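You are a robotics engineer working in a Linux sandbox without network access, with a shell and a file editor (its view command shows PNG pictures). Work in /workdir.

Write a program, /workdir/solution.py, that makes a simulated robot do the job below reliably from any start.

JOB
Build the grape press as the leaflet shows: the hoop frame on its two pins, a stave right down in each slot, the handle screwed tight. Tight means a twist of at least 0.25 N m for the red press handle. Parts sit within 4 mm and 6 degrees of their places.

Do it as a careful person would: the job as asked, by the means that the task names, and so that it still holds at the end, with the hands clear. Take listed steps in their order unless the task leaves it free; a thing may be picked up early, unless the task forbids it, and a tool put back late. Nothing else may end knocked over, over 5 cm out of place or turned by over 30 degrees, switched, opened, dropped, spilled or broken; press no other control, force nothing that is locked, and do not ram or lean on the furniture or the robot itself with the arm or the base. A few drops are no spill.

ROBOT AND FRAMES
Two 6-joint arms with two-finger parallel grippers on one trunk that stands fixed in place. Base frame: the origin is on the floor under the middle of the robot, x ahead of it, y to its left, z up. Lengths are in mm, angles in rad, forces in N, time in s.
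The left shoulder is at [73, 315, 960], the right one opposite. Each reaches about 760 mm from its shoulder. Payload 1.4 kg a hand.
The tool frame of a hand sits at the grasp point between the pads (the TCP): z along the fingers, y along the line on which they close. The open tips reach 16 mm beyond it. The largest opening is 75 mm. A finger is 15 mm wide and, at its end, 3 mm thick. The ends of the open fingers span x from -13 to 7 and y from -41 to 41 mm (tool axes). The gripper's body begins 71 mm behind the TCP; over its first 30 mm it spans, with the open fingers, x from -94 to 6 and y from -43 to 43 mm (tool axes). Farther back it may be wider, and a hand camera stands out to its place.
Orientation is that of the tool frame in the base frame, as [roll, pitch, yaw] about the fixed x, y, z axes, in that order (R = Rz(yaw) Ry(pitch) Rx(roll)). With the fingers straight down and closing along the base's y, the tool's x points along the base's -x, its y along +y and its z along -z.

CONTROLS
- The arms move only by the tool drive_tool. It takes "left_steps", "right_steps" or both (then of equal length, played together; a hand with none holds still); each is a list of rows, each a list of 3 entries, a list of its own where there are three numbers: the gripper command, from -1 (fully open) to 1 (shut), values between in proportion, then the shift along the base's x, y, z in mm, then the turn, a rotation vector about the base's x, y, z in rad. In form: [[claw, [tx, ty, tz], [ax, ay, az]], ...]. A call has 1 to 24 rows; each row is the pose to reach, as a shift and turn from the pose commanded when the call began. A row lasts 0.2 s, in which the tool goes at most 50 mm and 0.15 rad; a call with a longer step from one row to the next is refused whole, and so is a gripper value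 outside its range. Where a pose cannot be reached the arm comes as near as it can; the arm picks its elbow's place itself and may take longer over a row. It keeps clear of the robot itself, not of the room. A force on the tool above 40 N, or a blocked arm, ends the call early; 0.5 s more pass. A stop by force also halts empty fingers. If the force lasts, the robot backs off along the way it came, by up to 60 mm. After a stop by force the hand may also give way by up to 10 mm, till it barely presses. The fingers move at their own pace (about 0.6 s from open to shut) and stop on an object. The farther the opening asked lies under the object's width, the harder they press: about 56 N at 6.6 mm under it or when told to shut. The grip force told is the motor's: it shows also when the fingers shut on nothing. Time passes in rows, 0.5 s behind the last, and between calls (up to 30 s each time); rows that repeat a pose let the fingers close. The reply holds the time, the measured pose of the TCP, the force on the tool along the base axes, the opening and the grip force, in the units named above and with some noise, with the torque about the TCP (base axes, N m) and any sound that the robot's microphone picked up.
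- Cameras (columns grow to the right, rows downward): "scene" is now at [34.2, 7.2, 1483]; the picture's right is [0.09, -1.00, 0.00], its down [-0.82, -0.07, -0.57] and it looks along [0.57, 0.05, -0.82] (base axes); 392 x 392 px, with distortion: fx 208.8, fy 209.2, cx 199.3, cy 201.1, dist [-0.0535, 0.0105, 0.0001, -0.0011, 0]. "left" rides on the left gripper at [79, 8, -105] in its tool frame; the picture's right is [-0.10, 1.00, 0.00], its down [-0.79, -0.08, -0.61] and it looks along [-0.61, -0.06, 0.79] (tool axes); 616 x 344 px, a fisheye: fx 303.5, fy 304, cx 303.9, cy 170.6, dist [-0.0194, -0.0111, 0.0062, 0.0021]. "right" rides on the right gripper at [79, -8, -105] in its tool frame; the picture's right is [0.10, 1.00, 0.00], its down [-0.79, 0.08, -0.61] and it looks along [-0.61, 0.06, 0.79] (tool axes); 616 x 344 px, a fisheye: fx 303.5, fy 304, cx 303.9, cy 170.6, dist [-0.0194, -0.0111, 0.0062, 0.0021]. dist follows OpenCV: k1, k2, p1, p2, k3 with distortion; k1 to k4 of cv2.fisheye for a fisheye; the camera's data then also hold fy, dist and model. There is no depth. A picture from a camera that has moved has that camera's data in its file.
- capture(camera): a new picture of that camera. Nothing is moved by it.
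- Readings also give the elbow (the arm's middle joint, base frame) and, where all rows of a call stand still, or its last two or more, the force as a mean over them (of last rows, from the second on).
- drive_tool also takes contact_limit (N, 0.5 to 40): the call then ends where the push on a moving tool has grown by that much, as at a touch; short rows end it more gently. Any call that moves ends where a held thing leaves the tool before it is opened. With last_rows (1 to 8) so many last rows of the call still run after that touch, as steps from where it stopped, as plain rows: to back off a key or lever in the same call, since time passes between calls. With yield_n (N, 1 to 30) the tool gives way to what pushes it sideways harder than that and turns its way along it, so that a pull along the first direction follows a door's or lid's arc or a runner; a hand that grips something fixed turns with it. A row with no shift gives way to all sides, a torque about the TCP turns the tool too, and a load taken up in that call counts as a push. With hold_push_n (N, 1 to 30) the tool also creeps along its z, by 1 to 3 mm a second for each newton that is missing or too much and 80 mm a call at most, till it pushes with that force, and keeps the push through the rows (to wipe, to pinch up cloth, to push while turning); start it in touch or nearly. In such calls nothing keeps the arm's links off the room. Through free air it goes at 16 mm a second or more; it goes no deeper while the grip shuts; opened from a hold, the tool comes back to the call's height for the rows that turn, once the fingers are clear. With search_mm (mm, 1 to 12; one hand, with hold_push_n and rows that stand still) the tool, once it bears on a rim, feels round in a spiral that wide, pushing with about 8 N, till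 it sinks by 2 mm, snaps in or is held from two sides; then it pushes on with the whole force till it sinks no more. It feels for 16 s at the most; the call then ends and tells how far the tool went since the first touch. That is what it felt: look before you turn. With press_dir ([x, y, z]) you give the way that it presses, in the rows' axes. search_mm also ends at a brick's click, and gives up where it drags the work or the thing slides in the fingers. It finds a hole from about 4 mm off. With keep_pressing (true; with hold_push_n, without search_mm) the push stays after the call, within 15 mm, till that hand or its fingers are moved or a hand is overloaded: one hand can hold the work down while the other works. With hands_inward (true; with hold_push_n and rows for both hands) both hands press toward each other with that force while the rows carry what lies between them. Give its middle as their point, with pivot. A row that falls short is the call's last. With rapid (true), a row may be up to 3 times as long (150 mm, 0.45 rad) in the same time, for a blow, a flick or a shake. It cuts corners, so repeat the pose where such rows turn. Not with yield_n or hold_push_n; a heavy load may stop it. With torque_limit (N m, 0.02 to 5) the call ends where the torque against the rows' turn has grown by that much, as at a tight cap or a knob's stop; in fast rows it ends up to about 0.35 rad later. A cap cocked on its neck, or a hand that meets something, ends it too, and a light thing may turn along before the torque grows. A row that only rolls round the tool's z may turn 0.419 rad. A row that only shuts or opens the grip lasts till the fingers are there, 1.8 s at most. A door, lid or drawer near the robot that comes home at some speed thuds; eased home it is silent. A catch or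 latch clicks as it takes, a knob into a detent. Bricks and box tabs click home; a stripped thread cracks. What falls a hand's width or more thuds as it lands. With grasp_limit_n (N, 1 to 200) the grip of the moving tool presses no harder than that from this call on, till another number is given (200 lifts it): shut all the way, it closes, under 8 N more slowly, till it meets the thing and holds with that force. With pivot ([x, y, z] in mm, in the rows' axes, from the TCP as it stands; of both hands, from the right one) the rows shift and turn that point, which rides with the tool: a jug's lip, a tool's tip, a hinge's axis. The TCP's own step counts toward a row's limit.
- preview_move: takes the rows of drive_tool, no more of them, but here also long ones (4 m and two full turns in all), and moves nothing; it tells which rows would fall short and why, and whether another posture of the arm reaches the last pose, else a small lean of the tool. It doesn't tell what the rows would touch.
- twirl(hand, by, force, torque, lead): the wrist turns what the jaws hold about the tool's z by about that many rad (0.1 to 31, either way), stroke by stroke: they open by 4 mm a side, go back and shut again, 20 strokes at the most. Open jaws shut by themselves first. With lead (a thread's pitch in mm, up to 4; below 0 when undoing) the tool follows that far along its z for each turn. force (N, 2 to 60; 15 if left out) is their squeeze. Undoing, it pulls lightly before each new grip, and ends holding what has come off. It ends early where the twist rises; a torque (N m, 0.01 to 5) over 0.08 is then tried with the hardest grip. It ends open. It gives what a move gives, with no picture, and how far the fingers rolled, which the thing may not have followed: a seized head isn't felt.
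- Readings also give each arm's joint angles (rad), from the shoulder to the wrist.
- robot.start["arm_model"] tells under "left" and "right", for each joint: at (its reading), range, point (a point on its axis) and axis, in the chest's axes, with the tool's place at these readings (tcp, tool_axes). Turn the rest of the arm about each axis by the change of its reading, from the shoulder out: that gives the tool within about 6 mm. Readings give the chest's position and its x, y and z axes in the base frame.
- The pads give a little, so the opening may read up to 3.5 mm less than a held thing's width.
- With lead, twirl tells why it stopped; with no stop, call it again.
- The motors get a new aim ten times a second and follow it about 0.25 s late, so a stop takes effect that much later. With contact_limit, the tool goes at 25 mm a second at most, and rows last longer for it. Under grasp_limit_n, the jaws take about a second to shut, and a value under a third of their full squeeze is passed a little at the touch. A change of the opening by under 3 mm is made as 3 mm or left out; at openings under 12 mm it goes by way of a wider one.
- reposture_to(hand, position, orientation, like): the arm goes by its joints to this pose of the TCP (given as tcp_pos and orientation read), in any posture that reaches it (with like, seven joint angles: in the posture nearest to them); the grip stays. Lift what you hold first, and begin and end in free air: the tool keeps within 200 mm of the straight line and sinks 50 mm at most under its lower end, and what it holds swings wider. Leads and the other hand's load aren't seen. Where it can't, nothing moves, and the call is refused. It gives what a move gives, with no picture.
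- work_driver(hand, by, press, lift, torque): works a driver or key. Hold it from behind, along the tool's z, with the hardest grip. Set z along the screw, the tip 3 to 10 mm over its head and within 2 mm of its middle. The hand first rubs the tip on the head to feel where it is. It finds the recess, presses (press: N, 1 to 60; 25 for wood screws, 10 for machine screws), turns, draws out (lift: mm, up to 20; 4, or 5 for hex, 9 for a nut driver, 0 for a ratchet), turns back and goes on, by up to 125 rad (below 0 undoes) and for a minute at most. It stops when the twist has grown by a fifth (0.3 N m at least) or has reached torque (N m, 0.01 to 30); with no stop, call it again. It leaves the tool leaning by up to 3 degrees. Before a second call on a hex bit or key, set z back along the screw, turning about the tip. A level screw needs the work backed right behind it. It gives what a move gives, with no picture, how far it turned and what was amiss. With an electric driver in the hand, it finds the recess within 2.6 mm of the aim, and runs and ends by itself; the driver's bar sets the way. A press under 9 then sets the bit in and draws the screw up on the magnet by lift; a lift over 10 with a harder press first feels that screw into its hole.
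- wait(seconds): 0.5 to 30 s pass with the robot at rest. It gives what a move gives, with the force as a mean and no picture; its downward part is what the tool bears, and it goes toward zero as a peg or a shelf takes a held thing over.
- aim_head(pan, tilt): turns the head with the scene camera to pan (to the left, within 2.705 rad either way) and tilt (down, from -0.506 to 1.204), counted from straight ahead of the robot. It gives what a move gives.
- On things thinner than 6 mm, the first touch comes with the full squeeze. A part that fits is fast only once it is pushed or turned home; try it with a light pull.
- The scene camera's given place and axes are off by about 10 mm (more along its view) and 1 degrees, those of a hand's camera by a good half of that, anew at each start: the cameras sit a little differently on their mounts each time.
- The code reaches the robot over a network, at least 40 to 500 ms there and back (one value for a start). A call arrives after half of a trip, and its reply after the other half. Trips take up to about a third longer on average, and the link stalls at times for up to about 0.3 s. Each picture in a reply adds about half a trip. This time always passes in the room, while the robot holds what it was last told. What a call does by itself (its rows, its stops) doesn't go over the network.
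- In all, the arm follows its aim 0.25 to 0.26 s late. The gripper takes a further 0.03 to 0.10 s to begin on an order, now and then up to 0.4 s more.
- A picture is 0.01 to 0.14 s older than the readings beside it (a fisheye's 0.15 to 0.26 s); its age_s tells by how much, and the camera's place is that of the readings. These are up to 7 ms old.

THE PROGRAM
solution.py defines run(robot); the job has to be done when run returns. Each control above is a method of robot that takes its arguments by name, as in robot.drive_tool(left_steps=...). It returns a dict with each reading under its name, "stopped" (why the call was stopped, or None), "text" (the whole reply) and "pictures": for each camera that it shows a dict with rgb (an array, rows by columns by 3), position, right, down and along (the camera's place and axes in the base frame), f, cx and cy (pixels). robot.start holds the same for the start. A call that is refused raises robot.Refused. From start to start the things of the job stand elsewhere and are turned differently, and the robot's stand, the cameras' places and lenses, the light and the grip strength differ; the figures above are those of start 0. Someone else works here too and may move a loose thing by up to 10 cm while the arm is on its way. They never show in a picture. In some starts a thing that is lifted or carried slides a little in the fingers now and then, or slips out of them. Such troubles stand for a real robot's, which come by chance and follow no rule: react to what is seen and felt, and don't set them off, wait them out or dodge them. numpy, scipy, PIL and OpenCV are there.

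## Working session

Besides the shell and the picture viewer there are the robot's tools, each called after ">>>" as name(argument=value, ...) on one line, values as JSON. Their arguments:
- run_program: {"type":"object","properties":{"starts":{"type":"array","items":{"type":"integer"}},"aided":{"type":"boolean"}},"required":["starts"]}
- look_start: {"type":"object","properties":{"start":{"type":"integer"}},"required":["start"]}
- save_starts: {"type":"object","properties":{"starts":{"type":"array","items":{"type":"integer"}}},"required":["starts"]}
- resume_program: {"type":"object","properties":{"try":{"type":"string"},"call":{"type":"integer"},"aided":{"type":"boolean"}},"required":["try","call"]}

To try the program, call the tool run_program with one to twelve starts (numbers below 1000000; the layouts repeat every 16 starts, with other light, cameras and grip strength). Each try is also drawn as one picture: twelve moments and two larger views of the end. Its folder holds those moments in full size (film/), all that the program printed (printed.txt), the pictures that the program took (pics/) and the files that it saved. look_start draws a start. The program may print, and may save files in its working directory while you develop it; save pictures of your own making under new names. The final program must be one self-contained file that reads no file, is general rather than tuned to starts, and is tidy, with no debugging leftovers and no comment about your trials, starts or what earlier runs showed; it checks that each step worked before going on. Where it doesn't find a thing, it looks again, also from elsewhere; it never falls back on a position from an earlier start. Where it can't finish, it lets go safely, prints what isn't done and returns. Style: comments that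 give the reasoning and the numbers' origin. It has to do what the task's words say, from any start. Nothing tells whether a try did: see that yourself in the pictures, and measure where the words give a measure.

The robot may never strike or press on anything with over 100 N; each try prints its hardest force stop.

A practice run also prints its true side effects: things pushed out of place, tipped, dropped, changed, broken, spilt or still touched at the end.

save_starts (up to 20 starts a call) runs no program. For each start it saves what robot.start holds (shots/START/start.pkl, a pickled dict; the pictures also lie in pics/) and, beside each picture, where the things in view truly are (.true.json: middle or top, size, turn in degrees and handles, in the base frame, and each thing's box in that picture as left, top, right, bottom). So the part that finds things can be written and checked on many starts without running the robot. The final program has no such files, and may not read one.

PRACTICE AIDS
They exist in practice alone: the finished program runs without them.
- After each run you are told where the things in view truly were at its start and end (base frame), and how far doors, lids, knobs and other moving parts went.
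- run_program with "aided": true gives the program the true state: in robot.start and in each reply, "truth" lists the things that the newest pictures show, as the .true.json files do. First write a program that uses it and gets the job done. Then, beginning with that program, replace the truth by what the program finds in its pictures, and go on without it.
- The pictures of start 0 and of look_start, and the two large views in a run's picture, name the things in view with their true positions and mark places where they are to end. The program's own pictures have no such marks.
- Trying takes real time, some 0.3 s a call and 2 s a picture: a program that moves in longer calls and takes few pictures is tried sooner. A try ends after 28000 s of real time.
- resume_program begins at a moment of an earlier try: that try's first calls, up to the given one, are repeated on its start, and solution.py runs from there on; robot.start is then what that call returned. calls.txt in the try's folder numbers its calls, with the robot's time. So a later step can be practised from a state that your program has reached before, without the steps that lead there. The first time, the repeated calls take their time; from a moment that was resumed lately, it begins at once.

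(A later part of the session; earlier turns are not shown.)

>>> run_program(starts=[394,399,400,401,403,405,406,411,412,413])

```text
start 394: the program ran to its end; ended at 350 s after 164 calls; force stops 0; side effects: none; picture: runs/103_start394/film.png
truly, at the start (base frame, mm): grape press base middle [527.0, -7.0, 830.0], turned -96.0 degrees; steel strainer middle [620.0, -208.0, 751.0], turned -97.0 degrees; round pressing board middle [702.0, -409.0, 755.0], turned -30.0 degrees; pressing block middle [499.0, -209.0, 749.0], turned -93.0 degrees; pressing block middle [434.0, -223.0, 749.0], turned -90.0 degrees; pressing block middle [350.0, -171.0, 749.0], turned 88.0 degrees; brass thrust collar middle [543.0, -335.0, 751.0], turned -169.0 degrees; slotted hoop frame middle [606.0, 295.0, 782.0], turned -95.0 degrees; oak stave middle [408.0, 384.0, 802.0], turned -90.0 degrees; oak stave middle [408.0, 342.0, 802.0], turned -90.0 degrees; oak stave middle [407.0, 300.0, 802.0], turned -90.0 degrees; oak stave middle [407.0, 258.0, 802.0], turned -90.0 degrees; oak stave middle [407.0, 216.0, 802.0], turned -90.0 degrees; oak stave middle [407.0, 174.0, 802.0], turned -90.0 degrees; oak stave middle [460.0, 384.0, 802.0], turned -90.0 degrees; oak stave middle [460.0, 342.0, 802.0], turned -90.0 degrees
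truly, at the end (base frame, mm): grape press base middle [440.0, 3.0, 830.0], turned -96.0 degrees; steel strainer middle [449.0, 2.0, 785.0], turned -75.0 degrees; round pressing board middle [449.0, 2.0, 811.0], turned 17.0 degrees; pressing block middle [450.0, 3.0, 853.0], turned 175.0 degrees; pressing block middle [451.0, 2.0, 871.0], turned -96.0 degrees; pressing block middle [450.0, 1.0, 835.0], turned 84.0 degrees; brass thrust collar middle [543.0, -335.0, 751.0], turned -169.0 degrees; slotted hoop frame middle [606.0, 295.0, 782.0], turned -95.0 degrees; oak stave middle [408.0, 384.0, 802.0], turned -90.0 degrees; oak stave middle [408.0, 342.0, 802.0], turned -90.0 degrees; oak stave middle [407.0, 300.0, 802.0], turned -90.0 degrees; oak stave middle [407.0, 258.0, 802.0], turned -90.0 degrees; oak stave middle [407.0, 216.0, 802.0], turned -90.0 degrees; oak stave middle [407.0, 174.0, 802.0], turned -90.0 degrees; oak stave middle [460.0, 384.0, 802.0], turned -90.0 degrees; oak stave middle [460.0, 342.0, 802.0], turned -90.0 degrees
blocks done

start 399: the program ran to its end; ended at 577 s after 297 calls; force stops 0; side effects: none; picture: runs/103_start399/film.png
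truly, at the start (base frame, mm): grape press base middle [520.0, 97.0, 830.0], turned -96.0 degrees; steel strainer middle [633.0, -109.0, 751.0], turned -96.0 degrees; round pressing board middle [665.0, -349.0, 755.0], turned 72.0 degrees; pressing block middle [552.0, -234.0, 749.0], turned -172.0 degrees; pressing block middle [496.0, -93.0, 749.0], turned -127.0 degrees; pressing block middle [389.0, -116.0, 749.0], turned -73.0 degrees; brass thrust collar middle [386.0, -243.0, 751.0], turned 110.0 degrees; slotted hoop frame middle [605.0, 374.0, 782.0], turned -96.0 degrees; oak stave middle [385.0, 529.0, 802.0], turned -88.0 degrees; oak stave middle [387.0, 487.0, 802.0], turned -88.0 degrees; oak stave middle [388.0, 445.0, 802.0], turned -88.0 degrees; oak stave middle [389.0, 403.0, 802.0], turned -88.0 degrees; oak stave middle [390.0, 361.0, 802.0], turned -88.0 degrees; oak stave middle [391.0, 319.0, 802.0], turned -88.0 degrees; oak stave middle [437.0, 530.0, 802.0], turned -88.0 degrees; oak stave middle [439.0, 488.0, 802.0], turned -88.0 degrees
truly, at the end (base frame, mm): grape press base middle [439.0, 14.0, 830.0], turned -89.0 degrees; steel strainer middle [450.0, 14.0, 785.0], turned -80.0 degrees; round pressing board middle [449.0, 14.0, 811.0], turned 102.0 degrees; pressing block middle [450.0, 15.0, 835.0], turned -87.0 degrees; pressing block middle [451.0, 15.0, 871.0], turned -89.0 degrees; pressing block middle [450.0, 14.0, 853.0], turned -178.0 degrees; brass thrust collar middle [386.0, -243.0, 751.0], turned 110.0 degrees; slotted hoop frame middle [605.0, 374.0, 782.0], turned -96.0 degrees; oak stave middle [385.0, 529.0, 802.0], turned -88.0 degrees; oak stave middle [387.0, 487.0, 802.0], turned -88.0 degrees; oak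 stave middle [388.0, 445.0, 802.0], turned -88.0 degrees; oak stave middle [389.0, 403.0, 802.0], turned -88.0 degrees; oak stave middle [390.0, 361.0, 802.0], turned -88.0 degrees; oak stave middle [391.0, 319.0, 802.0], turned -88.0 degrees; oak stave middle [437.0, 530.0, 802.0], turned -88.0 degrees; oak stave middle [439.0, 488.0, 802.0], turned -88.0 degrees
blocks done

start 400: the program ran to its end; ended at 592 s after 280 calls; force stops 0; side effects: none; picture: runs/103_start400/film.png
truly, at the start (base frame, mm): grape press base middle [635.0, 61.0, 830.0], turned -88.0 degrees; steel strainer middle [707.0, -171.0, 751.0], turned -100.0 degrees; round pressing board middle [751.0, -352.0, 755.0], turned 110.0 degrees; pressing block middle [510.0, -376.0, 749.0], turned 18.0 degrees; pressing block middle [412.0, 48.0, 749.0], turned -118.0 degrees; pressing block middle [496.0, -135.0, 749.0], turned 86.0 degrees; brass thrust collar middle [557.0, -173.0, 751.0], turned 102.0 degrees; slotted hoop frame middle [629.0, 327.0, 782.0], turned -104.0 degrees; oak stave middle [435.0, 449.0, 802.0], turned -93.0 degrees; oak stave middle [432.0, 407.0, 802.0], turned -93.0 degrees; oak stave middle [430.0, 365.0, 802.0], turned -93.0 degrees; oak stave middle [428.0, 323.0, 802.0], turned -93.0 degrees; oak stave middle [425.0, 281.0, 802.0], turned -93.0 degrees; oak stave middle [423.0, 239.0, 802.0], turned -93.0 degrees; oak stave middle [487.0, 446.0, 802.0], turned -93.0 degrees; oak stave middle [484.0, 404.0, 802.0], turned -93.0 degrees
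truly, at the end (base frame, mm): grape press base middle [494.0, 45.0, 830.0], turned -85.0 degrees; steel strainer middle [504.0, 46.0, 785.0], turned -86.0 degrees; round pressing board middle [505.0, 47.0, 811.0], turned 138.0 degrees; pressing block middle [504.0, 47.0, 871.0], turned 94.0 degrees; pressing block middle [504.0, 47.0, 835.0], turned -85.0 degrees; pressing block middle [504.0, 47.0, 853.0], turned 5.0 degrees; brass thrust collar middle [557.0, -173.0, 751.0], turned 102.0 degrees; slotted hoop frame middle [629.0, 327.0, 782.0], turned -104.0 degrees; oak stave middle [435.0, 449.0, 802.0], turned -93.0 degrees; oak stave middle [432.0, 407.0, 802.0], turned -93.0 degrees; oak stave middle [430.0, 365.0, 802.0], turned -93.0 degrees; oak stave middle [428.0, 323.0, 802.0], turned -93.0 degrees; oak stave middle [425.0, 281.0, 802.0], turned -93.0 degrees; oak stave middle [423.0, 239.0, 802.0], turned -93.0 degrees; oak stave middle [487.0, 446.0, 802.0], turned -93.0 degrees; oak stave middle [484.0, 404.0, 802.0], turned -93.0 degrees
block 1: the fingers missed the block
blocks done

start 401: the program ran to its end; ended at 658 s after 335 calls; force stops 0; side effects: none; picture: runs/103_start401/film.png
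truly, at the start (base frame, mm): grape press base middle [658.0, 88.0, 830.0], turned -86.0 degrees; steel strainer middle [754.0, -110.0, 751.0], turned -83.0 degrees; round pressing board middle [732.0, -276.0, 755.0], turned -52.0 degrees; pressing block middle [621.0, -101.0, 749.0], turned -72.0 degrees; pressing block middle [521.0, -101.0, 749.0], turned -100.0 degrees; pressing block middle [456.0, -93.0, 749.0], turned 81.0 degrees; brass thrust collar middle [569.0, -322.0, 751.0], turned -170.0 degrees; slotted hoop frame middle [694.0, 389.0, 782.0], turned -69.0 degrees; oak stave middle [468.0, 490.0, 802.0], turned -86.0 degrees; oak stave middle [471.0, 448.0, 802.0], turned -86.0 degrees; oak stave middle [474.0, 406.0, 802.0], turned -86.0 degrees; oak stave middle [477.0, 364.0, 802.0], turned -86.0 degrees; oak stave middle [480.0, 322.0, 802.0], turned -86.0 degrees; oak stave middle [483.0, 280.0, 802.0], turned -86.0 degrees; oak stave middle [519.0, 493.0, 802.0], turned -86.0 degrees; oak stave middle [523.0, 452.0, 802.0], turned -86.0 degrees
truly, at the end (base frame, mm): grape press base middle [539.0, 127.0, 830.0], turned -79.0 degrees; steel strainer middle [551.0, 128.0, 785.0], turned -51.0 degrees; round pressing board middle [548.0, 128.0, 811.0], turned -1.0 degrees; pressing block middle [549.0, 130.0, 871.0], turned -79.0 degrees; pressing block middle [549.0, 130.0, 853.0], turned -169.0 degrees; pressing block middle [548.0, 129.0, 835.0], turned 101.0 degrees; brass thrust collar middle [569.0, -322.0, 751.0], turned -170.0 degrees; slotted hoop frame middle [694.0, 389.0, 782.0], turned -69.0 degrees; oak stave middle [468.0, 497.0, 802.0], turned -87.0 degrees; oak stave middle [470.0, 455.0, 802.0], turned -87.0 degrees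; oak stave middle [472.0, 413.0, 802.0], turned -87.0 degrees; oak stave middle [474.0, 371.0, 802.0], turned -87.0 degrees; oak stave middle [476.0, 329.0, 802.0], turned -87.0 degrees; oak stave middle [478.0, 286.0, 802.0], turned -87.0 degrees; oak stave middle [520.0, 499.0, 802.0], turned -87.0 degrees; oak stave middle [522.0, 457.0, 802.0], turned -87.0 degrees
blocks done

start 403: the program ran to its end; ended at 638 s after 270 calls; force stops 0; side effects: none; picture: runs/103_start403/film.png
truly, at the start (base frame, mm): grape press base middle [573.0, 50.0, 830.0], turned -92.0 degrees; steel strainer middle [632.0, -168.0, 751.0], turned -90.0 degrees; round pressing board middle [674.0, -317.0, 755.0], turned -89.0 degrees; pressing block middle [736.0, -188.0, 749.0], turned -96.0 degrees; pressing block middle [544.0, -409.0, 749.0], turned -111.0 degrees; pressing block middle [455.0, -247.0, 749.0], turned -3.0 degrees; brass thrust collar middle [522.0, -111.0, 751.0], turned -147.0 degrees; slotted hoop frame middle [664.0, 348.0, 782.0], turned -75.0 degrees; oak stave middle [413.0, 473.0, 802.0], turned -85.0 degrees; oak stave middle [417.0, 431.0, 802.0], turned -85.0 degrees; oak stave middle [420.0, 390.0, 802.0], turned -85.0 degrees; oak stave middle [424.0, 348.0, 802.0], turned -85.0 degrees; oak stave middle [427.0, 306.0, 802.0], turned -85.0 degrees; oak stave middle [431.0, 264.0, 802.0], turned -85.0 degrees; oak stave middle [465.0, 478.0, 802.0], turned -85.0 degrees; oak stave middle [469.0, 436.0, 802.0], turned -85.0 degrees
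truly, at the end (base frame, mm): grape press base middle [483.0, 61.0, 830.0], turned -95.0 degrees; steel strainer middle [493.0, 59.0, 785.0], turned -59.0 degrees; round pressing board middle [493.0, 59.0, 811.0], turned -46.0 degrees; pressing block middle [492.0, 60.0, 871.0], turned -95.0 degrees; pressing block middle [493.0, 61.0, 835.0], turned 86.0 degrees; pressing block middle [493.0, 59.0, 853.0], turned -7.0 degrees; brass thrust collar middle [522.0, -111.0, 751.0], turned -147.0 degrees; slotted hoop frame middle [664.0, 348.0, 782.0], turned -75.0 degrees; oak stave middle [413.0, 473.0, 802.0], turned -85.0 degrees; oak stave middle [417.0, 431.0, 802.0], turned -85.0 degrees; oak stave middle [420.0, 390.0, 802.0], turned -85.0 degrees; oak stave middle [424.0, 348.0, 802.0], turned -85.0 degrees; oak stave middle [427.0, 306.0, 802.0], turned -85.0 degrees; oak stave middle [431.0, 264.0, 802.0], turned -85.0 degrees; oak stave middle [465.0, 478.0, 802.0], turned -85.0 degrees; oak stave middle [469.0, 436.0, 802.0], turned -85.0 degrees
blocks done

start 405: the program ran to its end; ended at 569 s after 290 calls; force stops 0; side effects: none; picture: runs/103_start405/film.png
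truly, at the start (base frame, mm): grape press base middle [570.0, 1.0, 830.0], turned -180.0 degrees; steel strainer middle [619.0, -247.0, 751.0], turned 168.0 degrees; round pressing board middle [706.0, -440.0, 755.0], turned 52.0 degrees; pressing block middle [517.0, -194.0, 749.0], turned -92.0 degrees; pressing block middle [452.0, -208.0, 749.0], turned -85.0 degrees; pressing block middle [367.0, -199.0, 749.0], turned -76.0 degrees; brass thrust collar middle [408.0, -81.0, 751.0], turned 113.0 degrees; slotted hoop frame middle [604.0, 275.0, 782.0], turned -79.0 degrees; oak stave middle [417.0, 380.0, 802.0], turned -91.0 degrees; oak stave middle [417.0, 338.0, 802.0], turned -91.0 degrees; oak stave middle [417.0, 296.0, 802.0], turned -91.0 degrees; oak stave middle [416.0, 254.0, 802.0], turned -91.0 degrees; oak stave middle [416.0, 212.0, 802.0], turned -91.0 degrees; oak stave middle [415.0, 170.0, 802.0], turned -91.0 degrees; oak stave middle [469.0, 380.0, 802.0], turned -91.0 degrees; oak stave middle [469.0, 338.0, 802.0], turned -91.0 degrees
truly, at the end (base frame, mm): grape press base middle [447.0, -24.0, 830.0], turned -177.0 degrees; steel strainer middle [446.0, -35.0, 785.0], turned -175.0 degrees; round pressing board middle [447.0, -35.0, 811.0], turned 99.0 degrees; pressing block middle [448.0, -34.0, 835.0], turned 3.0 degrees; pressing block middle [446.0, -35.0, 871.0], turned -176.0 degrees; pressing block middle [447.0, -34.0, 853.0], turned -87.0 degrees; brass thrust collar middle [398.0, -532.0, 751.0], turned 53.0 degrees; slotted hoop frame middle [604.0, 275.0, 782.0], turned -79.0 degrees; oak stave middle [417.0, 380.0, 802.0], turned -91.0 degrees; oak stave middle [417.0, 338.0, 802.0], turned -91.0 degrees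; oak stave middle [417.0, 296.0, 802.0], turned -91.0 degrees; oak stave middle [416.0, 254.0, 802.0], turned -91.0 degrees; oak stave middle [416.0, 212.0, 802.0], turned -91.0 degrees; oak stave middle [415.0, 170.0, 802.0], turned -91.0 degrees; oak stave middle [469.0, 380.0, 802.0], turned -91.0 degrees; oak stave middle [469.0, 338.0, 802.0], turned -91.0 degrees
blocks done

start 406: the program ran to its end; ended at 507 s after 218 calls; force stops 0; side effects: none; picture: runs/103_start406/film.png
truly, at the start (base frame, mm): grape press base middle [479.0, 3.0, 830.0], turned -87.0 degrees; steel strainer middle [622.0, -216.0, 751.0], turned -93.0 degrees; round pressing board middle [600.0, -350.0, 755.0], turned -90.0 degrees; pressing block middle [745.0, -374.0, 749.0], turned 125.0 degrees; pressing block middle [382.0, -182.0, 749.0], turned -94.0 degrees; pressing block middle [448.0, -310.0, 749.0], turned -82.0 degrees; brass thrust collar middle [515.0, -209.0, 751.0], turned 67.0 degrees; slotted hoop frame middle [566.0, 287.0, 782.0], turned -96.0 degrees; oak stave middle [371.0, 402.0, 802.0], turned -90.0 degrees; oak stave middle [371.0, 360.0, 802.0], turned -90.0 degrees; oak stave middle [371.0, 318.0, 802.0], turned -90.0 degrees; oak stave middle [371.0, 276.0, 802.0], turned -90.0 degrees; oak stave middle [371.0, 234.0, 802.0], turned -90.0 degrees; oak stave middle [371.0, 192.0, 802.0], turned -90.0 degrees; oak stave middle [423.0, 402.0, 802.0], turned -90.0 degrees; oak stave middle [423.0, 360.0, 802.0], turned -90.0 degrees
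truly, at the end (base frame, mm): grape press base middle [427.0, 24.0, 830.0], turned -89.0 degrees; steel strainer middle [437.0, 23.0, 785.0], turned -59.0 degrees; round pressing board middle [437.0, 23.0, 811.0], turned -45.0 degrees; pressing block middle [437.0, 25.0, 871.0], turned -88.0 degrees; pressing block middle [437.0, 25.0, 853.0], turned -179.0 degrees; pressing block middle [438.0, 25.0, 835.0], turned 89.0 degrees; brass thrust collar middle [515.0, -209.0, 751.0], turned 67.0 degrees; slotted hoop frame middle [566.0, 287.0, 782.0], turned -96.0 degrees; oak stave middle [371.0, 402.0, 802.0], turned -90.0 degrees; oak stave middle [371.0, 360.0, 802.0], turned -90.0 degrees; oak stave middle [371.0, 318.0, 802.0], turned -90.0 degrees; oak stave middle [371.0, 276.0, 802.0], turned -90.0 degrees; oak stave middle [371.0, 234.0, 802.0], turned -90.0 degrees; oak stave middle [371.0, 192.0, 802.0], turned -90.0 degrees; oak stave middle [423.0, 402.0, 802.0], turned -90.0 degrees; oak stave middle [423.0, 360.0, 802.0], turned -90.0 degrees
blocks done

start 411: the program ran to its end; ended at 2192 s after 914 calls; force stops 0; side effects: none; picture: runs/103_start411/film.png
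truly, at the start (base frame, mm): grape press base middle [586.0, -104.0, 830.0], turned -98.0 degrees; steel strainer middle [670.0, -305.0, 751.0], turned -90.0 degrees; round pressing board middle [757.0, -455.0, 755.0], turned 54.0 degrees; pressing block middle [554.0, -309.0, 749.0], turned -83.0 degrees; pressing block middle [498.0, -295.0, 749.0], turned -90.0 degrees; pressing block middle [420.0, -299.0, 749.0], turned 100.0 degrees; brass thrust collar middle [622.0, -464.0, 751.0], turned -73.0 degrees; slotted hoop frame middle [655.0, 157.0, 782.0], turned -95.0 degrees; oak stave middle [461.0, 312.0, 802.0], turned -93.0 degrees; oak stave middle [458.0, 270.0, 802.0], turned -93.0 degrees; oak stave middle [456.0, 228.0, 802.0], turned -93.0 degrees; oak stave middle [454.0, 186.0, 802.0], turned -93.0 degrees; oak stave middle [452.0, 144.0, 802.0], turned -93.0 degrees; oak stave middle [450.0, 102.0, 802.0], turned -93.0 degrees; oak stave middle [512.0, 309.0, 802.0], turned -93.0 degrees; oak stave middle [510.0, 267.0, 802.0], turned -93.0 degrees
truly, at the end (base frame, mm): grape press base middle [482.0, -66.0, 830.0], turned -103.0 degrees; steel strainer middle [491.0, -68.0, 785.0], turned -57.0 degrees; round pressing board middle [491.0, -69.0, 811.0], turned 87.0 degrees; pressing block middle [491.0, -297.0, 749.0], turned 96.0 degrees; pressing block middle [457.0, -301.0, 749.0], turned -84.0 degrees; pressing block middle [418.0, -300.0, 749.0], turned 96.0 degrees; brass thrust collar middle [622.0, -464.0, 751.0], turned -73.0 degrees; slotted hoop frame middle [655.0, 157.0, 782.0], turned -95.0 degrees; oak stave middle [461.0, 312.0, 802.0], turned -93.0 degrees; oak stave middle [458.0, 270.0, 802.0], turned -93.0 degrees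; oak stave middle [456.0, 228.0, 802.0], turned -93.0 degrees; oak stave middle [454.0, 186.0, 802.0], turned -93.0 degrees; oak stave middle [452.0, 144.0, 802.0], turned -93.0 degrees; oak stave middle [450.0, 102.0, 802.0], turned -93.0 degrees; oak stave middle [512.0, 309.0, 802.0], turned -93.0 degrees; oak stave middle [510.0, 267.0, 802.0], turned -93.0 degrees
block 1: the fingers missed the block
block 1: the fingers came down on the block
block 1: the fingers came down on the block
block 1: the fingers came down on the block
block 1: the fingers came down on the block
block 1: the fingers came down on the block
block 1: the fingers came down on the block
block 1: the fingers came down on the block

start 412: the program ran to its end; ended at 527 s after 260 calls; force stops 0; side effects: none; picture: runs/103_start412/film.png
truly, at the start (base frame, mm): grape press base middle [476.0, -50.0, 830.0], turned -90.0 degrees; steel strainer middle [555.0, -268.0, 751.0], turned -88.0 degrees; round pressing board middle [640.0, -463.0, 755.0], turned -24.0 degrees; pressing block middle [659.0, -28.0, 749.0], turned -63.0 degrees; pressing block middle [394.0, -265.0, 749.0], turned -115.0 degrees; pressing block middle [308.0, -72.0, 749.0], turned 93.0 degrees; brass thrust collar middle [678.0, -342.0, 751.0], turned -121.0 degrees; slotted hoop frame middle [554.0, 218.0, 782.0], turned -93.0 degrees; oak stave middle [354.0, 343.0, 802.0], turned -95.0 degrees; oak stave middle [350.0, 302.0, 802.0], turned -95.0 degrees; oak stave middle [347.0, 260.0, 802.0], turned -95.0 degrees; oak stave middle [343.0, 218.0, 802.0], turned -95.0 degrees; oak stave middle [340.0, 176.0, 802.0], turned -95.0 degrees; oak stave middle [336.0, 134.0, 802.0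], turned -95.0 degrees; oak stave middle [405.0, 339.0, 802.0], turned -95.0 degrees; oak stave middle [402.0, 297.0, 802.0], turned -95.0 degrees
truly, at the end (base frame, mm): grape press base middle [410.0, -38.0, 830.0], turned -93.0 degrees; steel strainer middle [421.0, -38.0, 785.0], turned -47.0 degrees; round pressing board middle [421.0, -39.0, 811.0], turned 31.0 degrees; pressing block middle [421.0, -37.0, 835.0], turned -93.0 degrees; pressing block middle [420.0, -38.0, 871.0], turned -93.0 degrees; pressing block middle [420.0, -38.0, 853.0], turned -2.0 degrees; brass thrust collar middle [678.0, -342.0, 751.0], turned -121.0 degrees; slotted hoop frame middle [554.0, 218.0, 782.0], turned -93.0 degrees; oak stave middle [354.0, 343.0, 802.0], turned -95.0 degrees; oak stave middle [350.0, 302.0, 802.0], turned -95.0 degrees; oak stave middle [347.0, 260.0, 802.0], turned -95.0 degrees; oak stave middle [343.0, 218.0, 802.0], turned -95.0 degrees; oak stave middle [340.0, 176.0, 802.0], turned -95.0 degrees; oak stave middle [336.0, 134.0, 802.0], turned -95.0 degrees; oak stave middle [405.0, 339.0, 802.0], turned -95.0 degrees; oak stave middle [402.0, 297.0, 802.0], turned -95.0 degrees
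blocks done

start 413: the program ran to its end; ended at 558 s after 253 calls; force stops 0; side effects: none; picture: runs/103_start413/film.png
truly, at the start (base frame, mm): grape press base middle [530.0, 59.0, 830.0], turned -93.0 degrees; steel strainer middle [606.0, -188.0, 751.0], turned 96.0 degrees; round pressing board middle [595.0, -357.0, 755.0], turned -180.0 degrees; pressing block middle [483.0, -143.0, 749.0], turned -92.0 degrees; pressing block middle [396.0, -157.0, 749.0], turned -73.0 degrees; pressing block middle [313.0, -83.0, 749.0], turned -95.0 degrees; brass thrust collar middle [355.0, -254.0, 751.0], turned 13.0 degrees; slotted hoop frame middle [565.0, 329.0, 782.0], turned -91.0 degrees; oak stave middle [321.0, 440.0, 802.0], turned -87.0 degrees; oak stave middle [324.0, 398.0, 802.0], turned -87.0 degrees; oak stave middle [326.0, 356.0, 802.0], turned -87.0 degrees; oak stave middle [328.0, 314.0, 802.0], turned -87.0 degrees; oak stave middle [331.0, 272.0, 802.0], turned -87.0 degrees; oak stave middle [333.0, 230.0, 802.0], turned -87.0 degrees; oak stave middle [373.0, 443.0, 802.0], turned -87.0 degrees; oak stave middle [375.0, 401.0, 802.0], turned -87.0 degrees
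truly, at the end (base frame, mm): grape press base middle [450.0, 47.0, 830.0], turned -89.0 degrees; steel strainer middle [460.0, 47.0, 785.0], turned 128.0 degrees; round pressing board middle [461.0, 46.0, 811.0], turned -130.0 degrees; pressing block middle [461.0, 47.0, 871.0], turned -89.0 degrees; pressing block middle [461.0, 47.0, 853.0], turned 2.0 degrees; pressing block middle [462.0, 48.0, 835.0], turned -87.0 degrees; brass thrust collar middle [355.0, -254.0, 751.0], turned 13.0 degrees; slotted hoop frame middle [565.0, 329.0, 782.0], turned -91.0 degrees; oak stave middle [321.0, 440.0, 802.0], turned -87.0 degrees; oak stave middle [324.0, 398.0, 802.0], turned -87.0 degrees; oak stave middle [326.0, 356.0, 802.0], turned -87.0 degrees; oak stave middle [328.0, 314.0, 802.0], turned -87.0 degrees; oak stave middle [331.0, 272.0, 802.0], turned -87.0 degrees; oak stave middle [333.0, 230.0, 802.0], turned -87.0 degrees; oak stave middle [373.0, 443.0, 802.0], turned -87.0 degrees; oak stave middle [375.0, 401.0, 802.0], turned -87.0 degrees
block 2: stopped in row 6 (right hand): the held thing left the tool; the commanded pose is now the measured one
blocks done
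```

```bash
cd /workdir; for s in 394 399 400 401 403 405 406 411 412 413; do echo "== $s: $(grep -c DOUBLE runs/103_start$s/log.txt) doubles, $(grep -c 'NOT TOLD' runs/103_start$s/log.txt) not told; $(grep -E 'PROVOK|OLD DRAG' runs/103_start$s/log.txt | tr '\n' ' ') drags after: $(sed -n '/PROVOK/,$p' runs/103_start$s/log.txt | grep -c "touch ('")"; done; sed -n '/PROVOK/,$p' runs/103_start411/log.txt | grep -vE "settle|push|slide" | cut -c1-210 | head -70
```

```text
== 394: 0 doubles, 0 not told;  drags after: 0
== 399: 1 doubles, 0 not told;  365.8 c189 PROVOKED True  drags after: 1
== 400: 2 doubles, 1 not told;  354.1 c168 PROVOKED True  drags after: 1
== 401: 0 doubles, 0 not told;  338.0 c168 PROVOKED True  drags after: 3
== 403: 0 doubles, 0 not told;  308.9 c128 PROVOKED True  drags after: 4
== 405: 4 doubles, 2 not told;  372.5 c189 PROVOKE setback the block is not to be seen where it should be  drags after: 1
== 406: 0 doubles, 0 not told;  258.0 c107 PROVOKED False  drags after: 1
== 411: 266 doubles, 257 not told;  266.9 c130 PROVOKED True  drags after: 0
== 412: 0 doubles, 0 not told;  281.9 c138 PROVOKED True  drags after: 2
== 413: 2 doubles, 1 not told;  275.8 c121 PROVOKED True  drags after: 1
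 266.9 c130 PROVOKED True
 266.9 c130 ===== 4
 266.9 c130 grip block right hold [ 0.  0.  0.  5. 34. 48.  0.] tilt 25 turns 180 180 0.2s
 274.6 c133   BLOCKGAP -34.0 [ 493.3 -286.3] [ 493.4 -286.1] 1.00 0.97 DOUBLE
 274.6 c133   locate block True [ 493.3 -286.3] -> [ 425.6 -288.2] yaw 96
 274.6 c133 look 28 right bloc:0.97/118(0.8,0.4) bloc:1.00/120(1.8,0.1) bloc:0.26>>0.74/144(1.5,4.1) handl:1.00/42(1.4,0.1) coll:0.94/48(1.0,0.1) bloc:0.72/144(0.3,0.1)
 277.8 c135   BLOCKGAP -34.2 [ 425.7 -288.7] [ 425.6 -288.8] 0.69 0.72 DOUBLE
 277.8 c135   locate block True [ 425.7 -288.7] -> [ 493.1 -284.8] yaw 96
 277.8 c135   locate block True [ 493.1 -284.8] -> [ 493.1 -284.8] yaw 96
 277.8 c135   NOT TOLD APART
 277.8 c135 look 29 right bloc:0.91/129(1.5,0.0) bloc:0.69/163(0.4,0.0) bloc:0.72/163(0.2,0.1) handl:0.96/23(0.1,0.0) bloc:0.90/129(0.2,0.1) bloc:0.90/129(0.2,0.1)
 291.5 c141   grip 0.0 -> 41.6 at [ 493.4 -279.5  767.5]
 292.7 c142   grip 48.0 -> 47.7 at [ 494.7 -279.3  767.6]
 293.9 c143 PRINT block 1: the fingers missed the block
 300.5 c146   BLOCKGAP -32.4 [ 494.9 -284.6] [ 493.4 -284.8] 0.82 0.75 DOUBLE
 300.5 c146   locate block False [ 493.4 -284.8] -> [ 493.4 -284.8] yaw 96
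 300.5 c146   NOT TOLD APART
 300.5 c146 look 30 scene rack:0.76/1750(2.4,0.1) base:0.83/830(0.5,0.1) fram:0.63/994(1.2,0.1) handl:0.81/151(0.2,0.0) bloc:0.67/163(0.1,0.0) bloc:0.75>>0.82/125(1.9,0.0) bloc:0.75/163(0.3,0.0) coll:0.84/90(0.
 307.8 c149   BLOCKGAP -34.0 [ 494.8 -285.7] [ 494.8 -285.9] 0.86 0.86 DOUBLE
 307.8 c149   locate block True [ 494.8 -285.9] -> [ 494.9 -286. ] yaw 97
 307.8 c149   NOT TOLD APART
 307.8 c149 look 31 right hand:0.95(0.1) base:0.88/769(1.1,0.2) rack:0.88/716(0.8,0.1) handl:0.89/152(0.4,0.0) bloc:0.97/148(1.4,0.1) bloc:0.80>>0.86/148(2.2,0.6) bloc:0.86/149(1.5,0.5) coll:0.98/89(1.9,2.1) bl
 311.0 c151   BLOCKGAP -34.0 [ 495.2 -286.3] [ 495.2 -286.4] 0.85 0.85 DOUBLE
 311.0 c151   locate block True [ 495.2 -286.3] -> [ 495.2 -286.4] yaw 97
 311.0 c151   NOT TOLD APART
 311.0 c151 look 32 right hand:0.97(0.0) base:0.90/788(0.7,0.1) rack:0.87/724(0.7,0.1) handl:0.90/153(0.5,0.1) bloc:0.98/148(0.4,0.0) bloc:0.85/150(0.2,0.0) bloc:0.85/150(0.1,0.0) coll:0.94/89(0.1,0.1) bloc:0.8
 314.2 c153   BLOCKGAP -34.0 [ 495.2 -286.3] [ 495.2 -286.3] 0.87 0.87 DOUBLE
 314.2 c153   locate block True [ 495.2 -286.3] -> [ 495.2 -286.3] yaw 97
 314.2 c153   NOT TOLD APART
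 314.2 c153 look 33 right hand:0.97(0.0) base:0.88/788(0.2,0.0) rack:0.87/644(0.3,0.0) handl:0.89/152(0.1,0.0) bloc:0.97/148(0.1,0.0) bloc:0.87/150(0.1,0.0) bloc:0.87/150(0.1,0.0) coll:0.99/89(0.1,0.2) bloc:0.8
 318.2 c155   BLOCKGAP -34.0 [ 495.2 -286.5] [ 495.2 -286.5] 0.88 0.88 DOUBLE
 318.2 c155   locate block True [ 495.2 -286.5] -> [ 495.2 -286.6] yaw 97
 318.2 c155   NOT TOLD APART
 318.2 c155 look 34 right hand:0.94(0.0) base:0.90/584(0.6,0.1) handl:0.83/128(0.5,0.0) bloc:0.94/163(0.2,0.0) bloc:0.88/163(0.1,0.0) bloc:0.88/163(0.2,0.0) coll:0.98/89(0.4,0.4) bloc:0.88/163(0.9,0.6)
 336.0 c160   locate base False [496.1 -56.7] -> [496.1 -56.7] yaw -102
 336.0 c160   BLOCKGAP -34.1 [ 496.7 -289. ] [ 496.7 -288.7] 0.77 0.93 DOUBLE
 336.0 c160   locate block True [ 496.7 -289. ] -> [ 496.7 -289. ] yaw 96
 336.0 c160   NOT TOLD APART
 336.0 c160 look 35 left hand:0.95(0.1) !base:0.26/278(0.0,0.0) handl:0.65/91(17.4,1.0) bloc:0.64/163(1.5,0.3) bloc:0.32>>0.64/149(6.8,0.3) bloc:0.62/163(3.9,0.2) coll:0.58>>0.67/88(4.2,2.2) handl:0.76>>0.82/90
 342.5 c162   BLOCKGAP -33.9 [ 496.2 -285.8] [ 496.3 -285.7] 0.58 0.69 DOUBLE
 342.5 c162   locate block False [ 496.2 -285.8] -> [ 496.2 -285.8] yaw 97
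 342.5 c162   NOT TOLD APART
 342.5 c162 look 36 left hand:0.96(0.1) base:0.82/623(8.2,0.6) handl:0.64>>0.73/149(3.5,0.4) bloc:0.73/163(2.7,0.2) bloc:0.51>>0.69/144(1.8,0.1) bloc:0.58/96(0.8,0.2) coll:0.77/88(2.9,0.8)
 358.1 c166 look 37 right hand:0.96(0.0) base:0.94/662(0.6,0.1) handl:0.84/154(1.9,0.2) bloc:0.99/95(0.9,0.0) bloc:0.77/151(1.4,0.0) coll:0.97/89(1.8,1.4)
 358.1 c166   locate block True [0. 0.] -> [ 495.5 -287. ] yaw 97
 362.6 c169   BLOCKGAP -34.0 [ 495.6 -286.8] [ 495.5 -286.9] 0.87 0.86 DOUBLE
 362.6 c169   locate block True [ 495.5 -286.9] -> [ 495.4 -286.8] yaw 97
 362.6 c169   NOT TOLD APART
 362.6 c169 look 38 right hand:0.97(0.0) base:0.89/787(0.3,0.0) rack:0.87/685(0.3,0.0) handl:0.90/152(0.4,0.0) bloc:0.97/148(0.2,0.1) bloc:0.86/150(0.2,0.1) bloc:0.87/149(0.3,0.1) coll:1.00/89(0.2,0.0) bloc:0.8
 366.6 c171   BLOCKGAP -34.0 [ 495.5 -286.8] [ 495.4 -286.9] 0.85 0.86 DOUBLE
 366.6 c171   locate block True [ 495.5 -286.8] -> [ 495.3 -287. ] yaw 97
 366.6 c171   NOT TOLD APART
 366.6 c171 look 39 right hand:0.94(0.0) base:0.92/586(0.7,0.1) handl:0.85/127(0.3,0.1) bloc:0.94/163(0.2,0.0) bloc:0.86/163(0.2,0.0) bloc:0.85/163(0.2,0.0) coll:0.93/89(0.4,0.5) bloc:0.87/163(0.8,0.3)
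 370.8 c173   BLOCKGAP -34.0 [ 495.2 -286.8] [ 495.3 -286.8] 0.87 0.87 DOUBLE
 370.8 c173   locate block True [ 495.3 -286.8] -> [ 495.1 -286.6] yaw 97
 370.8 c173   NOT TOLD APART
 370.8 c173 look 40 right hand:0.97(0.0) base:0.87/787(0.5,0.1) rack:0.87/652(0.1,0.0) handl:0.90/153(0.3,0.0) bloc:0.98/148(0.1,0.1) bloc:0.87/149(0.2,0.2) bloc:0.87/149(0.1,0.1) coll:0.91/78(0.1,0.0) bloc:0.8
 373.9 c175   BLOCKGAP -34.0 [ 495.2 -286.8] [ 495.2 -286.6] 0.84 0.85 DOUBLE
 373.9 c175   locate block True [ 495.2 -286.8] -> [ 495.3 -286.7] yaw 97
 373.9 c175   NOT TOLD APART
 373.9 c175 look 41 right hand:0.95(0.0) base:0.89/768(0.5,0.0) rack:0.86/695(0.4,0.0) handl:0.89/152(0.1,0.0) bloc:0.98/148(0.0,0.0) bloc:0.85/149(0.1,0.2) bloc:0.84/150(0.0,0.1) coll:0.95/83(0.1,0.0) bloc:0.8
 377.2 c177   BLOCKGAP -34.1 [ 495.3 -286.7] [ 495.2 -286.6] 0.86 0.85 DOUBLE
 377.2 c177   locate block True [ 495.2 -286.6] -> [ 495.4 -286.4] yaw 97
 377.2 c177   NOT TOLD APART
 377.2 c177 look 42 right hand:0.96(0.0) base:0.88/774(0.1,0.0) rack:0.86/681(0.2,0.0) handl:0.87/152(0.1,0.0) bloc:0.97/148(0.1,0.0) bloc:0.85/148(0.1,0.0) bloc:0.86/150(0.2,0.0) coll:0.94/82(0.2,0.0) bloc:0.8
 380.3 c179   BLOCKGAP -34.0 [ 495.3 -286.6] [ 495.3 -286.5] 0.85 0.84 DOUBLE
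 380.3 c179   locate block True [ 495.3 -286.5] -> [ 495.3 -286.6] yaw 97
 380.3 c179   NOT TOLD APART
 380.3 c179 look 43 right hand:0.94(0.0) base:0.87/768(0.1,0.0) rack:0.86/702(0.1,0.0) handl:0.88/152(0.1,0.0) bloc:0.98/148(0.0,0.0) bloc:0.85/148(0.0,0.0) bloc:0.84/148(0.1,0.1) coll:0.94/89(0.1,0.0) bloc:0.8
 384.3 c181   BLOCKGAP -34.1 [ 495.2 -286.7] [ 495.3 -286.8] 0.85 0.85 DOUBLE
```

```bash
cd /workdir && sed -n '/PROVOK/,/===== 5/p' runs/103_start400/log.txt | grep -vE "settle|push|slide" | cut -c1-200 | head -32; grep -B8 PROVOK runs/103_start411/log.txt | grep -vE "settle|push|slide" | cut -c1-220
```

```text
 354.1 c168 PROVOKED True
 354.1 c168 ===== 4
 354.1 c168 grip block right hold [ 0.  0.  0.  5. 34. 48.  0.] tilt 47 turns 0 180 0.1s
 360.9 c170   BLOCKGAP -34.1 [ 513.2 -373.4] [ 513.1 -373.5] 0.79 0.80 DOUBLE
 360.9 c170   locate block True [ 513.2 -373.4] -> [ 523.1 -406.1] yaw 12
 360.9 c170 look 38 right bloc:0.80/106(2.9,0.3) bloc:0.79/108(1.3,0.1) base:0.70/239(1.2,0.1) coll:0.86/83(0.1,0.0) bloc:0.82/105(0.3,0.0)
 364.5 c172   BLOCKGAP 0.3 [ 523.4 -406.4] [ 513.5 -373.2] 0.93 0.90 
 364.5 c172 look 39 right bloc:0.78>>0.90/110(2.0,0.2) bloc:0.93/112(1.1,0.1) base:0.74/203(1.8,0.2) coll:0.79/77(0.3,0.1)
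 376.2 c177   grip 0.0 -> 41.6 at [ 512.  -376.3  765.4]
 377.5 c178   grip 48.0 -> 47.9 at [ 512.1 -376.7  765.2]
 378.7 c179 PRINT block 1: the fingers missed the block
 386.1 c182   BLOCKGAP 0.5 [ 523.7 -405.9] [ 513.8 -372.5] 0.61 0.65 
 386.1 c182 look 40 scene rack:0.71/1815(0.2,0.0) base:0.83/822(0.2,0.0) fram:0.65/1036(0.6,0.1) handl:0.85/152(0.0,0.0) bloc:0.65/163(1.2,0.1) bloc:0.61/120(0.8,0.1) bloc:0.92/165(0.3,0.0) coll:0.82/
 386.1 c182 grip block left hold [ 0.  0.  0.  5. 34. 48.  0.] tilt 37 turns 0 0 0.1s
 394.1 c185   BLOCKGAP 0.5 [ 523.7 -405.9] [ 513.7 -372.5] 0.61 0.65 
 394.1 c185 look 41 left rack:0.75/234(1.3,0.1) bloc:1.00/97(1.1,0.1)
 397.1 c187   BLOCKGAP 0.5 [ 523.7 -405.9] [ 513.7 -372.5] 0.61 0.65 
 397.1 c187 look 42 left rack:0.72/174(0.7,0.2) bloc:0.93/128(1.3,0.2)
 402.8 c190   grip 0.0 -> 33.3 at [424.6 551.3 762. ]
 404.7 c192   BLOCKGAP 0.5 [ 523.7 -405.9] [ 513.7 -372.5] 0.61 0.65 
 404.7 c192 look 43 left rack:0.76/230(0.9,0.1) bloc:0.97/93(0.5,0.2)
 416.4 c196   BLOCKGAP 0.5 [ 523.7 -405.9] [ 513.7 -372.5] 0.61 0.65 
 416.4 c196 look 44 left base:0.90/185(1.4,0.2) handl:0.65>>0.77/122(3.0,0.2) coll:0.85/39(1.4,0.0) bloc:0.93/92(0.1,0.1)
 425.8 c201   grip 48.0 -> 48.5 at [500.   65.  850.7]
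 428.3 c203   BLOCKGAP 0.6 [ 523.4 -405.8] [ 513.1 -372.4] 0.61 0.79 
 428.3 c203 look 45 left base:0.90/183(0.7,0.1) handl:0.77/145(1.7,0.2) bloc:0.79/164(1.9,0.2) coll:0.84>>0.93/88(2.9,0.1) bloc:0.90/52(3.3,0.5)
 428.3 c203 MISFIT block high 1.2 tilt 0.1 turn 0.4 xy [-0.1 -0.1]
 428.3 c203 MISFIT block high 1.2 tilt 0.1 turn 0.4 xy [-0.1 -0.1]
 428.3 c204   BLOCKGAP 0.6 [ 523.4 -405.7] [ 513.2 -372.3] 0.61 0.79 
 428.3 c204 look 46 left base:0.93/181(1.7,0.3) handl:0.77/145(0.6,0.0) bloc:0.79/164(1.1,0.1) coll:0.90/88(0.4,0.1) bloc:0.85/52(1.4,0.2)
 428.3 c204 MISFIT block high 0.3 tilt 0.1 turn 0.3 xy [-0.  -1.1]
 428.3 c204 ===== 5
 266.9 c130   BLOCKGAP -33.4 [ 492.9 -287.2] [ 493.7 -285.8] 0.71 0.71 DOUBLE
 266.9 c130   locate block False [ 493.7 -285.8] -> [ 493.7 -285.8] yaw 96
 266.9 c130   NOT TOLD APART
 266.9 c130 look 27 right base:0.82>>0.92/365(2.9,0.2) handl:0.93/54(0.4,0.2) bloc:0.71/147(9.6,5.2) bloc:0.05>>0.71/147(12.7,5.0) fram:0.70/553(5.7,0.4) coll:0.90/88(3.1,0.3)
 266.9 c130 PROVOKED True
```

```bash
cd /workdir && grep -n "^def find" -A48 src/b_vision.py | cut -c1-200; grep -n "def block_shape" -A10 src/c_parts.py; grep -n crowded src/*.py | cut -c1-170; grep -n "def cover\|def mask\|def covered" -A10 src/b_vision.py; ls runs/103_start411/pics | grep png | sed -n 28,46p | tr '\n' ' '; ls runs/103_start4{05,13}/*.pkl
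```

```text
374:def find_edges(view, uv, normal, reach):
375-    """The three best edges within reach px across each point: their pixels and weights."""
376-    steps = np.arange(-reach - 1, reach + 1.01, 0.5)
377-    at = uv[:, None] + steps[:, None] * normal[:, None]
378-    along = np.stack([normal[:, 1], -normal[:, 0]], -1)[:, None]
379-    s = sum(view.edge_strength(at + k * along, normal[:, None]) for k in (-1.0, 0.0, 1.0)) / 3.0
380-    before, here, after = s[:, :-2], s[:, 1:-1], s[:, 2:]
381-    peak = np.where((here > before) & (here >= after) & (here > 1.5), here, 0.0)
382-    best = np.argsort(-peak, 1)[:, :3]
383-    before, here, after, peak = (np.take_along_axis(a, best, 1) for a in (before, here, after, peak))
384-    offset = steps[1:-1][best] + np.clip(0.25 * (after - before) / np.maximum(2 * here - before - after, 1e-6), -0.3, 0.3)
385-    weight = peak ** 2 / (peak ** 2 + 25.0) * np.sqrt(peak / (peak[:, :1] + 1e-6))
386-    return uv[:, None] + offset[..., None] * normal[:, None], weight
387-
388-
389-def fit(view, bodies, screens, covariance, reach):
390-    """Sets the first body's step so that the bodies' edges lie on the picture's; returns the covariance that remains.
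391-
392-    Each edge point weighs the edges near it by strength and closeness, in a window that narrows from
393-    reach px to about one."""
394-    anchor, prior = bodies[0], np.linalg.inv(covariance)
395-    A = prior
396-    for window in ([reach] if reach > 3.5 else []) + [3.0, 2.0]:
397-        sights = [visible_edges(view, body, screens) for body in bodies]
398-        owner = np.concatenate([np.full(len(points), k) for k, (points, _) in enumerate(sights)])
399-        points, tangents = (np.concatenate([sight[k] @ body.T[:3, :3].T + (1 - k) * (body.at - anchor.at)
400-                                            for body, sight in zip(bodies, sights)]) @ anchor.T[:3, :3] for k in (0, 1))
401-        matched = np.zeros(len(points), bool)
402-        if len(points):
403-            uv, normal = image_normals(view, anchor.T, points, tangents)
404-            found, weight = find_edges(view, uv, normal, window)
405-            for sigma in np.geomspace(0.55 * window, max(0.6, 0.22 * window), 5):
406-                uv, J = pixel_slopes(view, apply(anchor.T, points), normal, anchor.at)
407-                gaps = np.sum((found - uv[:, None]) * normal[:, None], -1)
408-                w = weight * np.exp(-0.5 * (gaps / sigma) ** 2)
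409-                gap = np.sum(w * gaps, 1) / (w.sum(1) + 1e-9)
410-                # Neighbouring points err alike: each counts as good to 1.2 px only, and less where there are many.
411-                trust = w.sum(1) / (w.sum(1) + 0.15) / 1.2 ** 2 / (1.0 + len(points) / 150.0)
412-                A = prior + J.T @ (J * trust[:, None])
413-                anchor.step = anchor.step + np.linalg.solve(A, J.T @ (trust * gap) - prior @ anchor.step)
414-            matched = np.max(weight * (np.abs(gaps) < 1.0), 1) > 0.25
415-        for k, body in enumerate(bodies):
416-            body.seen = int(np.sum(owner == k))
417-            body.match = np.sum(matched[owner == k]) / max(body.seen, 1)
418-    return np.linalg.inv(A)
419-
420-
421-def track(view, bodies, screens, covariance):
422-    """Fits a rigid group, with a search first if its doubt spans more than a few pixels.
--
434:def find(view, shape, screens, middle, radius, top, cell=4.0):
435-    """Likely poses, with scores up to 1, for a shape that stands within radius of the middle and on the top (a polygon).
436-
437-    Seen on its levels, the picture shows its material over its footprint and the table around that."""
438-    size = np.abs(shape.box[:, :2]).max() * 1.2 + 18.0
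439-    k, n = int(size / cell), int((radius + size) / cell)
440-    X, Y = np.meshgrid(middle[0] + cell * np.arange(-n, n + 1), middle[1] + cell * np.arange(-n, n + 1))
441-    covered = np.zeros(view.rgb.shape[:2], np.uint8)
442-    for screen in screens:
443-        for polygon in screen.outline(view):
444-            cv2.fillConvexPoly(covered, polygon, 1)
445-    free = 1.0 - cv2.dilate(covered, np.ones((3, 3))).astype(np.float32)
446-    layers = np.dstack([free, view.stuff[shape.stuff], 1.0 - view.stuff['table']])
447-    pixels = [view.project(np.dstack([X, Y, np.full(X.shape, TABLE_Z + z)])) for z in shape.levels]
448-    levels = np.min([lookup(layers, uv) * view.inside(uv)[..., None] for uv in pixels], 0)
449-    sight, own, strange = (np.ascontiguousarray(levels[..., 0] * layer) for layer in (1.0, levels[..., 1], levels[..., 2]))
450-    wrong = own if shape.crowded else (2 * own + strange) / 3
451-    patch = np.stack(np.meshgrid(*[cell * np.arange(-k, k + 1)] * 2, [shape.levels[0]]), -1).reshape(-1, 3)
452-    allowed = (np.hypot(X - middle[0], Y - middle[1]) <= radius) & (depth_in(top, np.dstack([X, Y])) > 5.0)
453-    scores = []
454-    for yaw in shape.turns:
455-        outside = shape.distance(patch @ rot_z(yaw)).reshape(2 * k + 1, 2 * k + 1)
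456-        inner, ring = (mask.astype(np.float32) / mask.sum() for mask in (outside < 0.0, (outside > 4.0) & (outside < 14.0)))
457-        seen, good, ring_seen, bad = (cv2.filter2D(layer, -1, mask) for layer, mask in
458-                                      ((sight, inner), (own, inner), (sight, ring), (wrong, ring)))
459-        scores.append((good / (0.8 * seen + 0.2) - bad / (0.8 * ring_seen + 0.2)) * (allowed & (seen > 0.35)))
460-    score, turn = np.max(scores, 0), np.argmax(scores, 0)
461-    likely = []
462-    while len(likely) < 3 and score.max() > max(0.15, 0.6 * likely[0][0] if likely else 0.0):
463-        i = np.unravel_index(np.argmax(score), score.shape)
464-        likely.append((float(score[i]), upright(X[i], Y[i], TABLE_Z, shape.turns[turn[i]])))
465-        score[np.hypot(X - X[i], Y - Y[i]) < 22.0] = 0.0
466-    return likely
96:def block_shape():
97-    shape = Shape('wood', (2.0, 16.0), yaws(10, 180))
98-    shape.prism(rectangle(48.0, 17.0), 0.0, 18.0)
99-    shape.circle(7.7, 18.0)
100-    return shape
101-
102-
103-def collar_shape():
104-    shape = Shape('brass', (15.0, 3.0))
105-    shape.cone(20.0, 0.0, 15.6, 22.0)
106-    shape.circle(7.7, 0.0)
src/b_vision.py:154:    def __init__(self, stuff, levels=None, turns=(0.0,), crowded=False):
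src/b_vision.py:156:        self.stuff, self.levels, self.turns, self.crowded = stuff, levels, turns, crowded
src/b_vision.py:450:    wrong = own if shape.crowded else (2 * own + strange) / 3
src/c_parts.py:149:    shape = Shape('wood', (105.0, 70.0), yaws(4, 180), crowded=True)
138_right.png 146_right.png 150_right.png 158_right.png 161_right.png 164_right.png 176_scene.png 179_right.png 181_right.png 183_right.png 186_right.png 192_left.png 194_left.png 199_right.png 200_scene.png 202_right.png 204_right.png 206_right.png 208_right.png runs/103_start405/ck00.pkl
runs/103_start405/ck01.pkl
runs/103_start405/ck02.pkl
runs/103_start405/ck03.pkl
runs/103_start405/ck04.pkl
runs/103_start405/ck05.pkl
runs/103_start405/ck06.pkl
runs/103_start413/ck00.pkl
runs/103_start413/ck01.pkl
runs/103_start413/ck02.pkl
runs/103_start413/ck03.pkl
runs/103_start413/ck04.pkl
runs/103_start413/ck05.pkl
runs/103_start413/ck06.pkl
```

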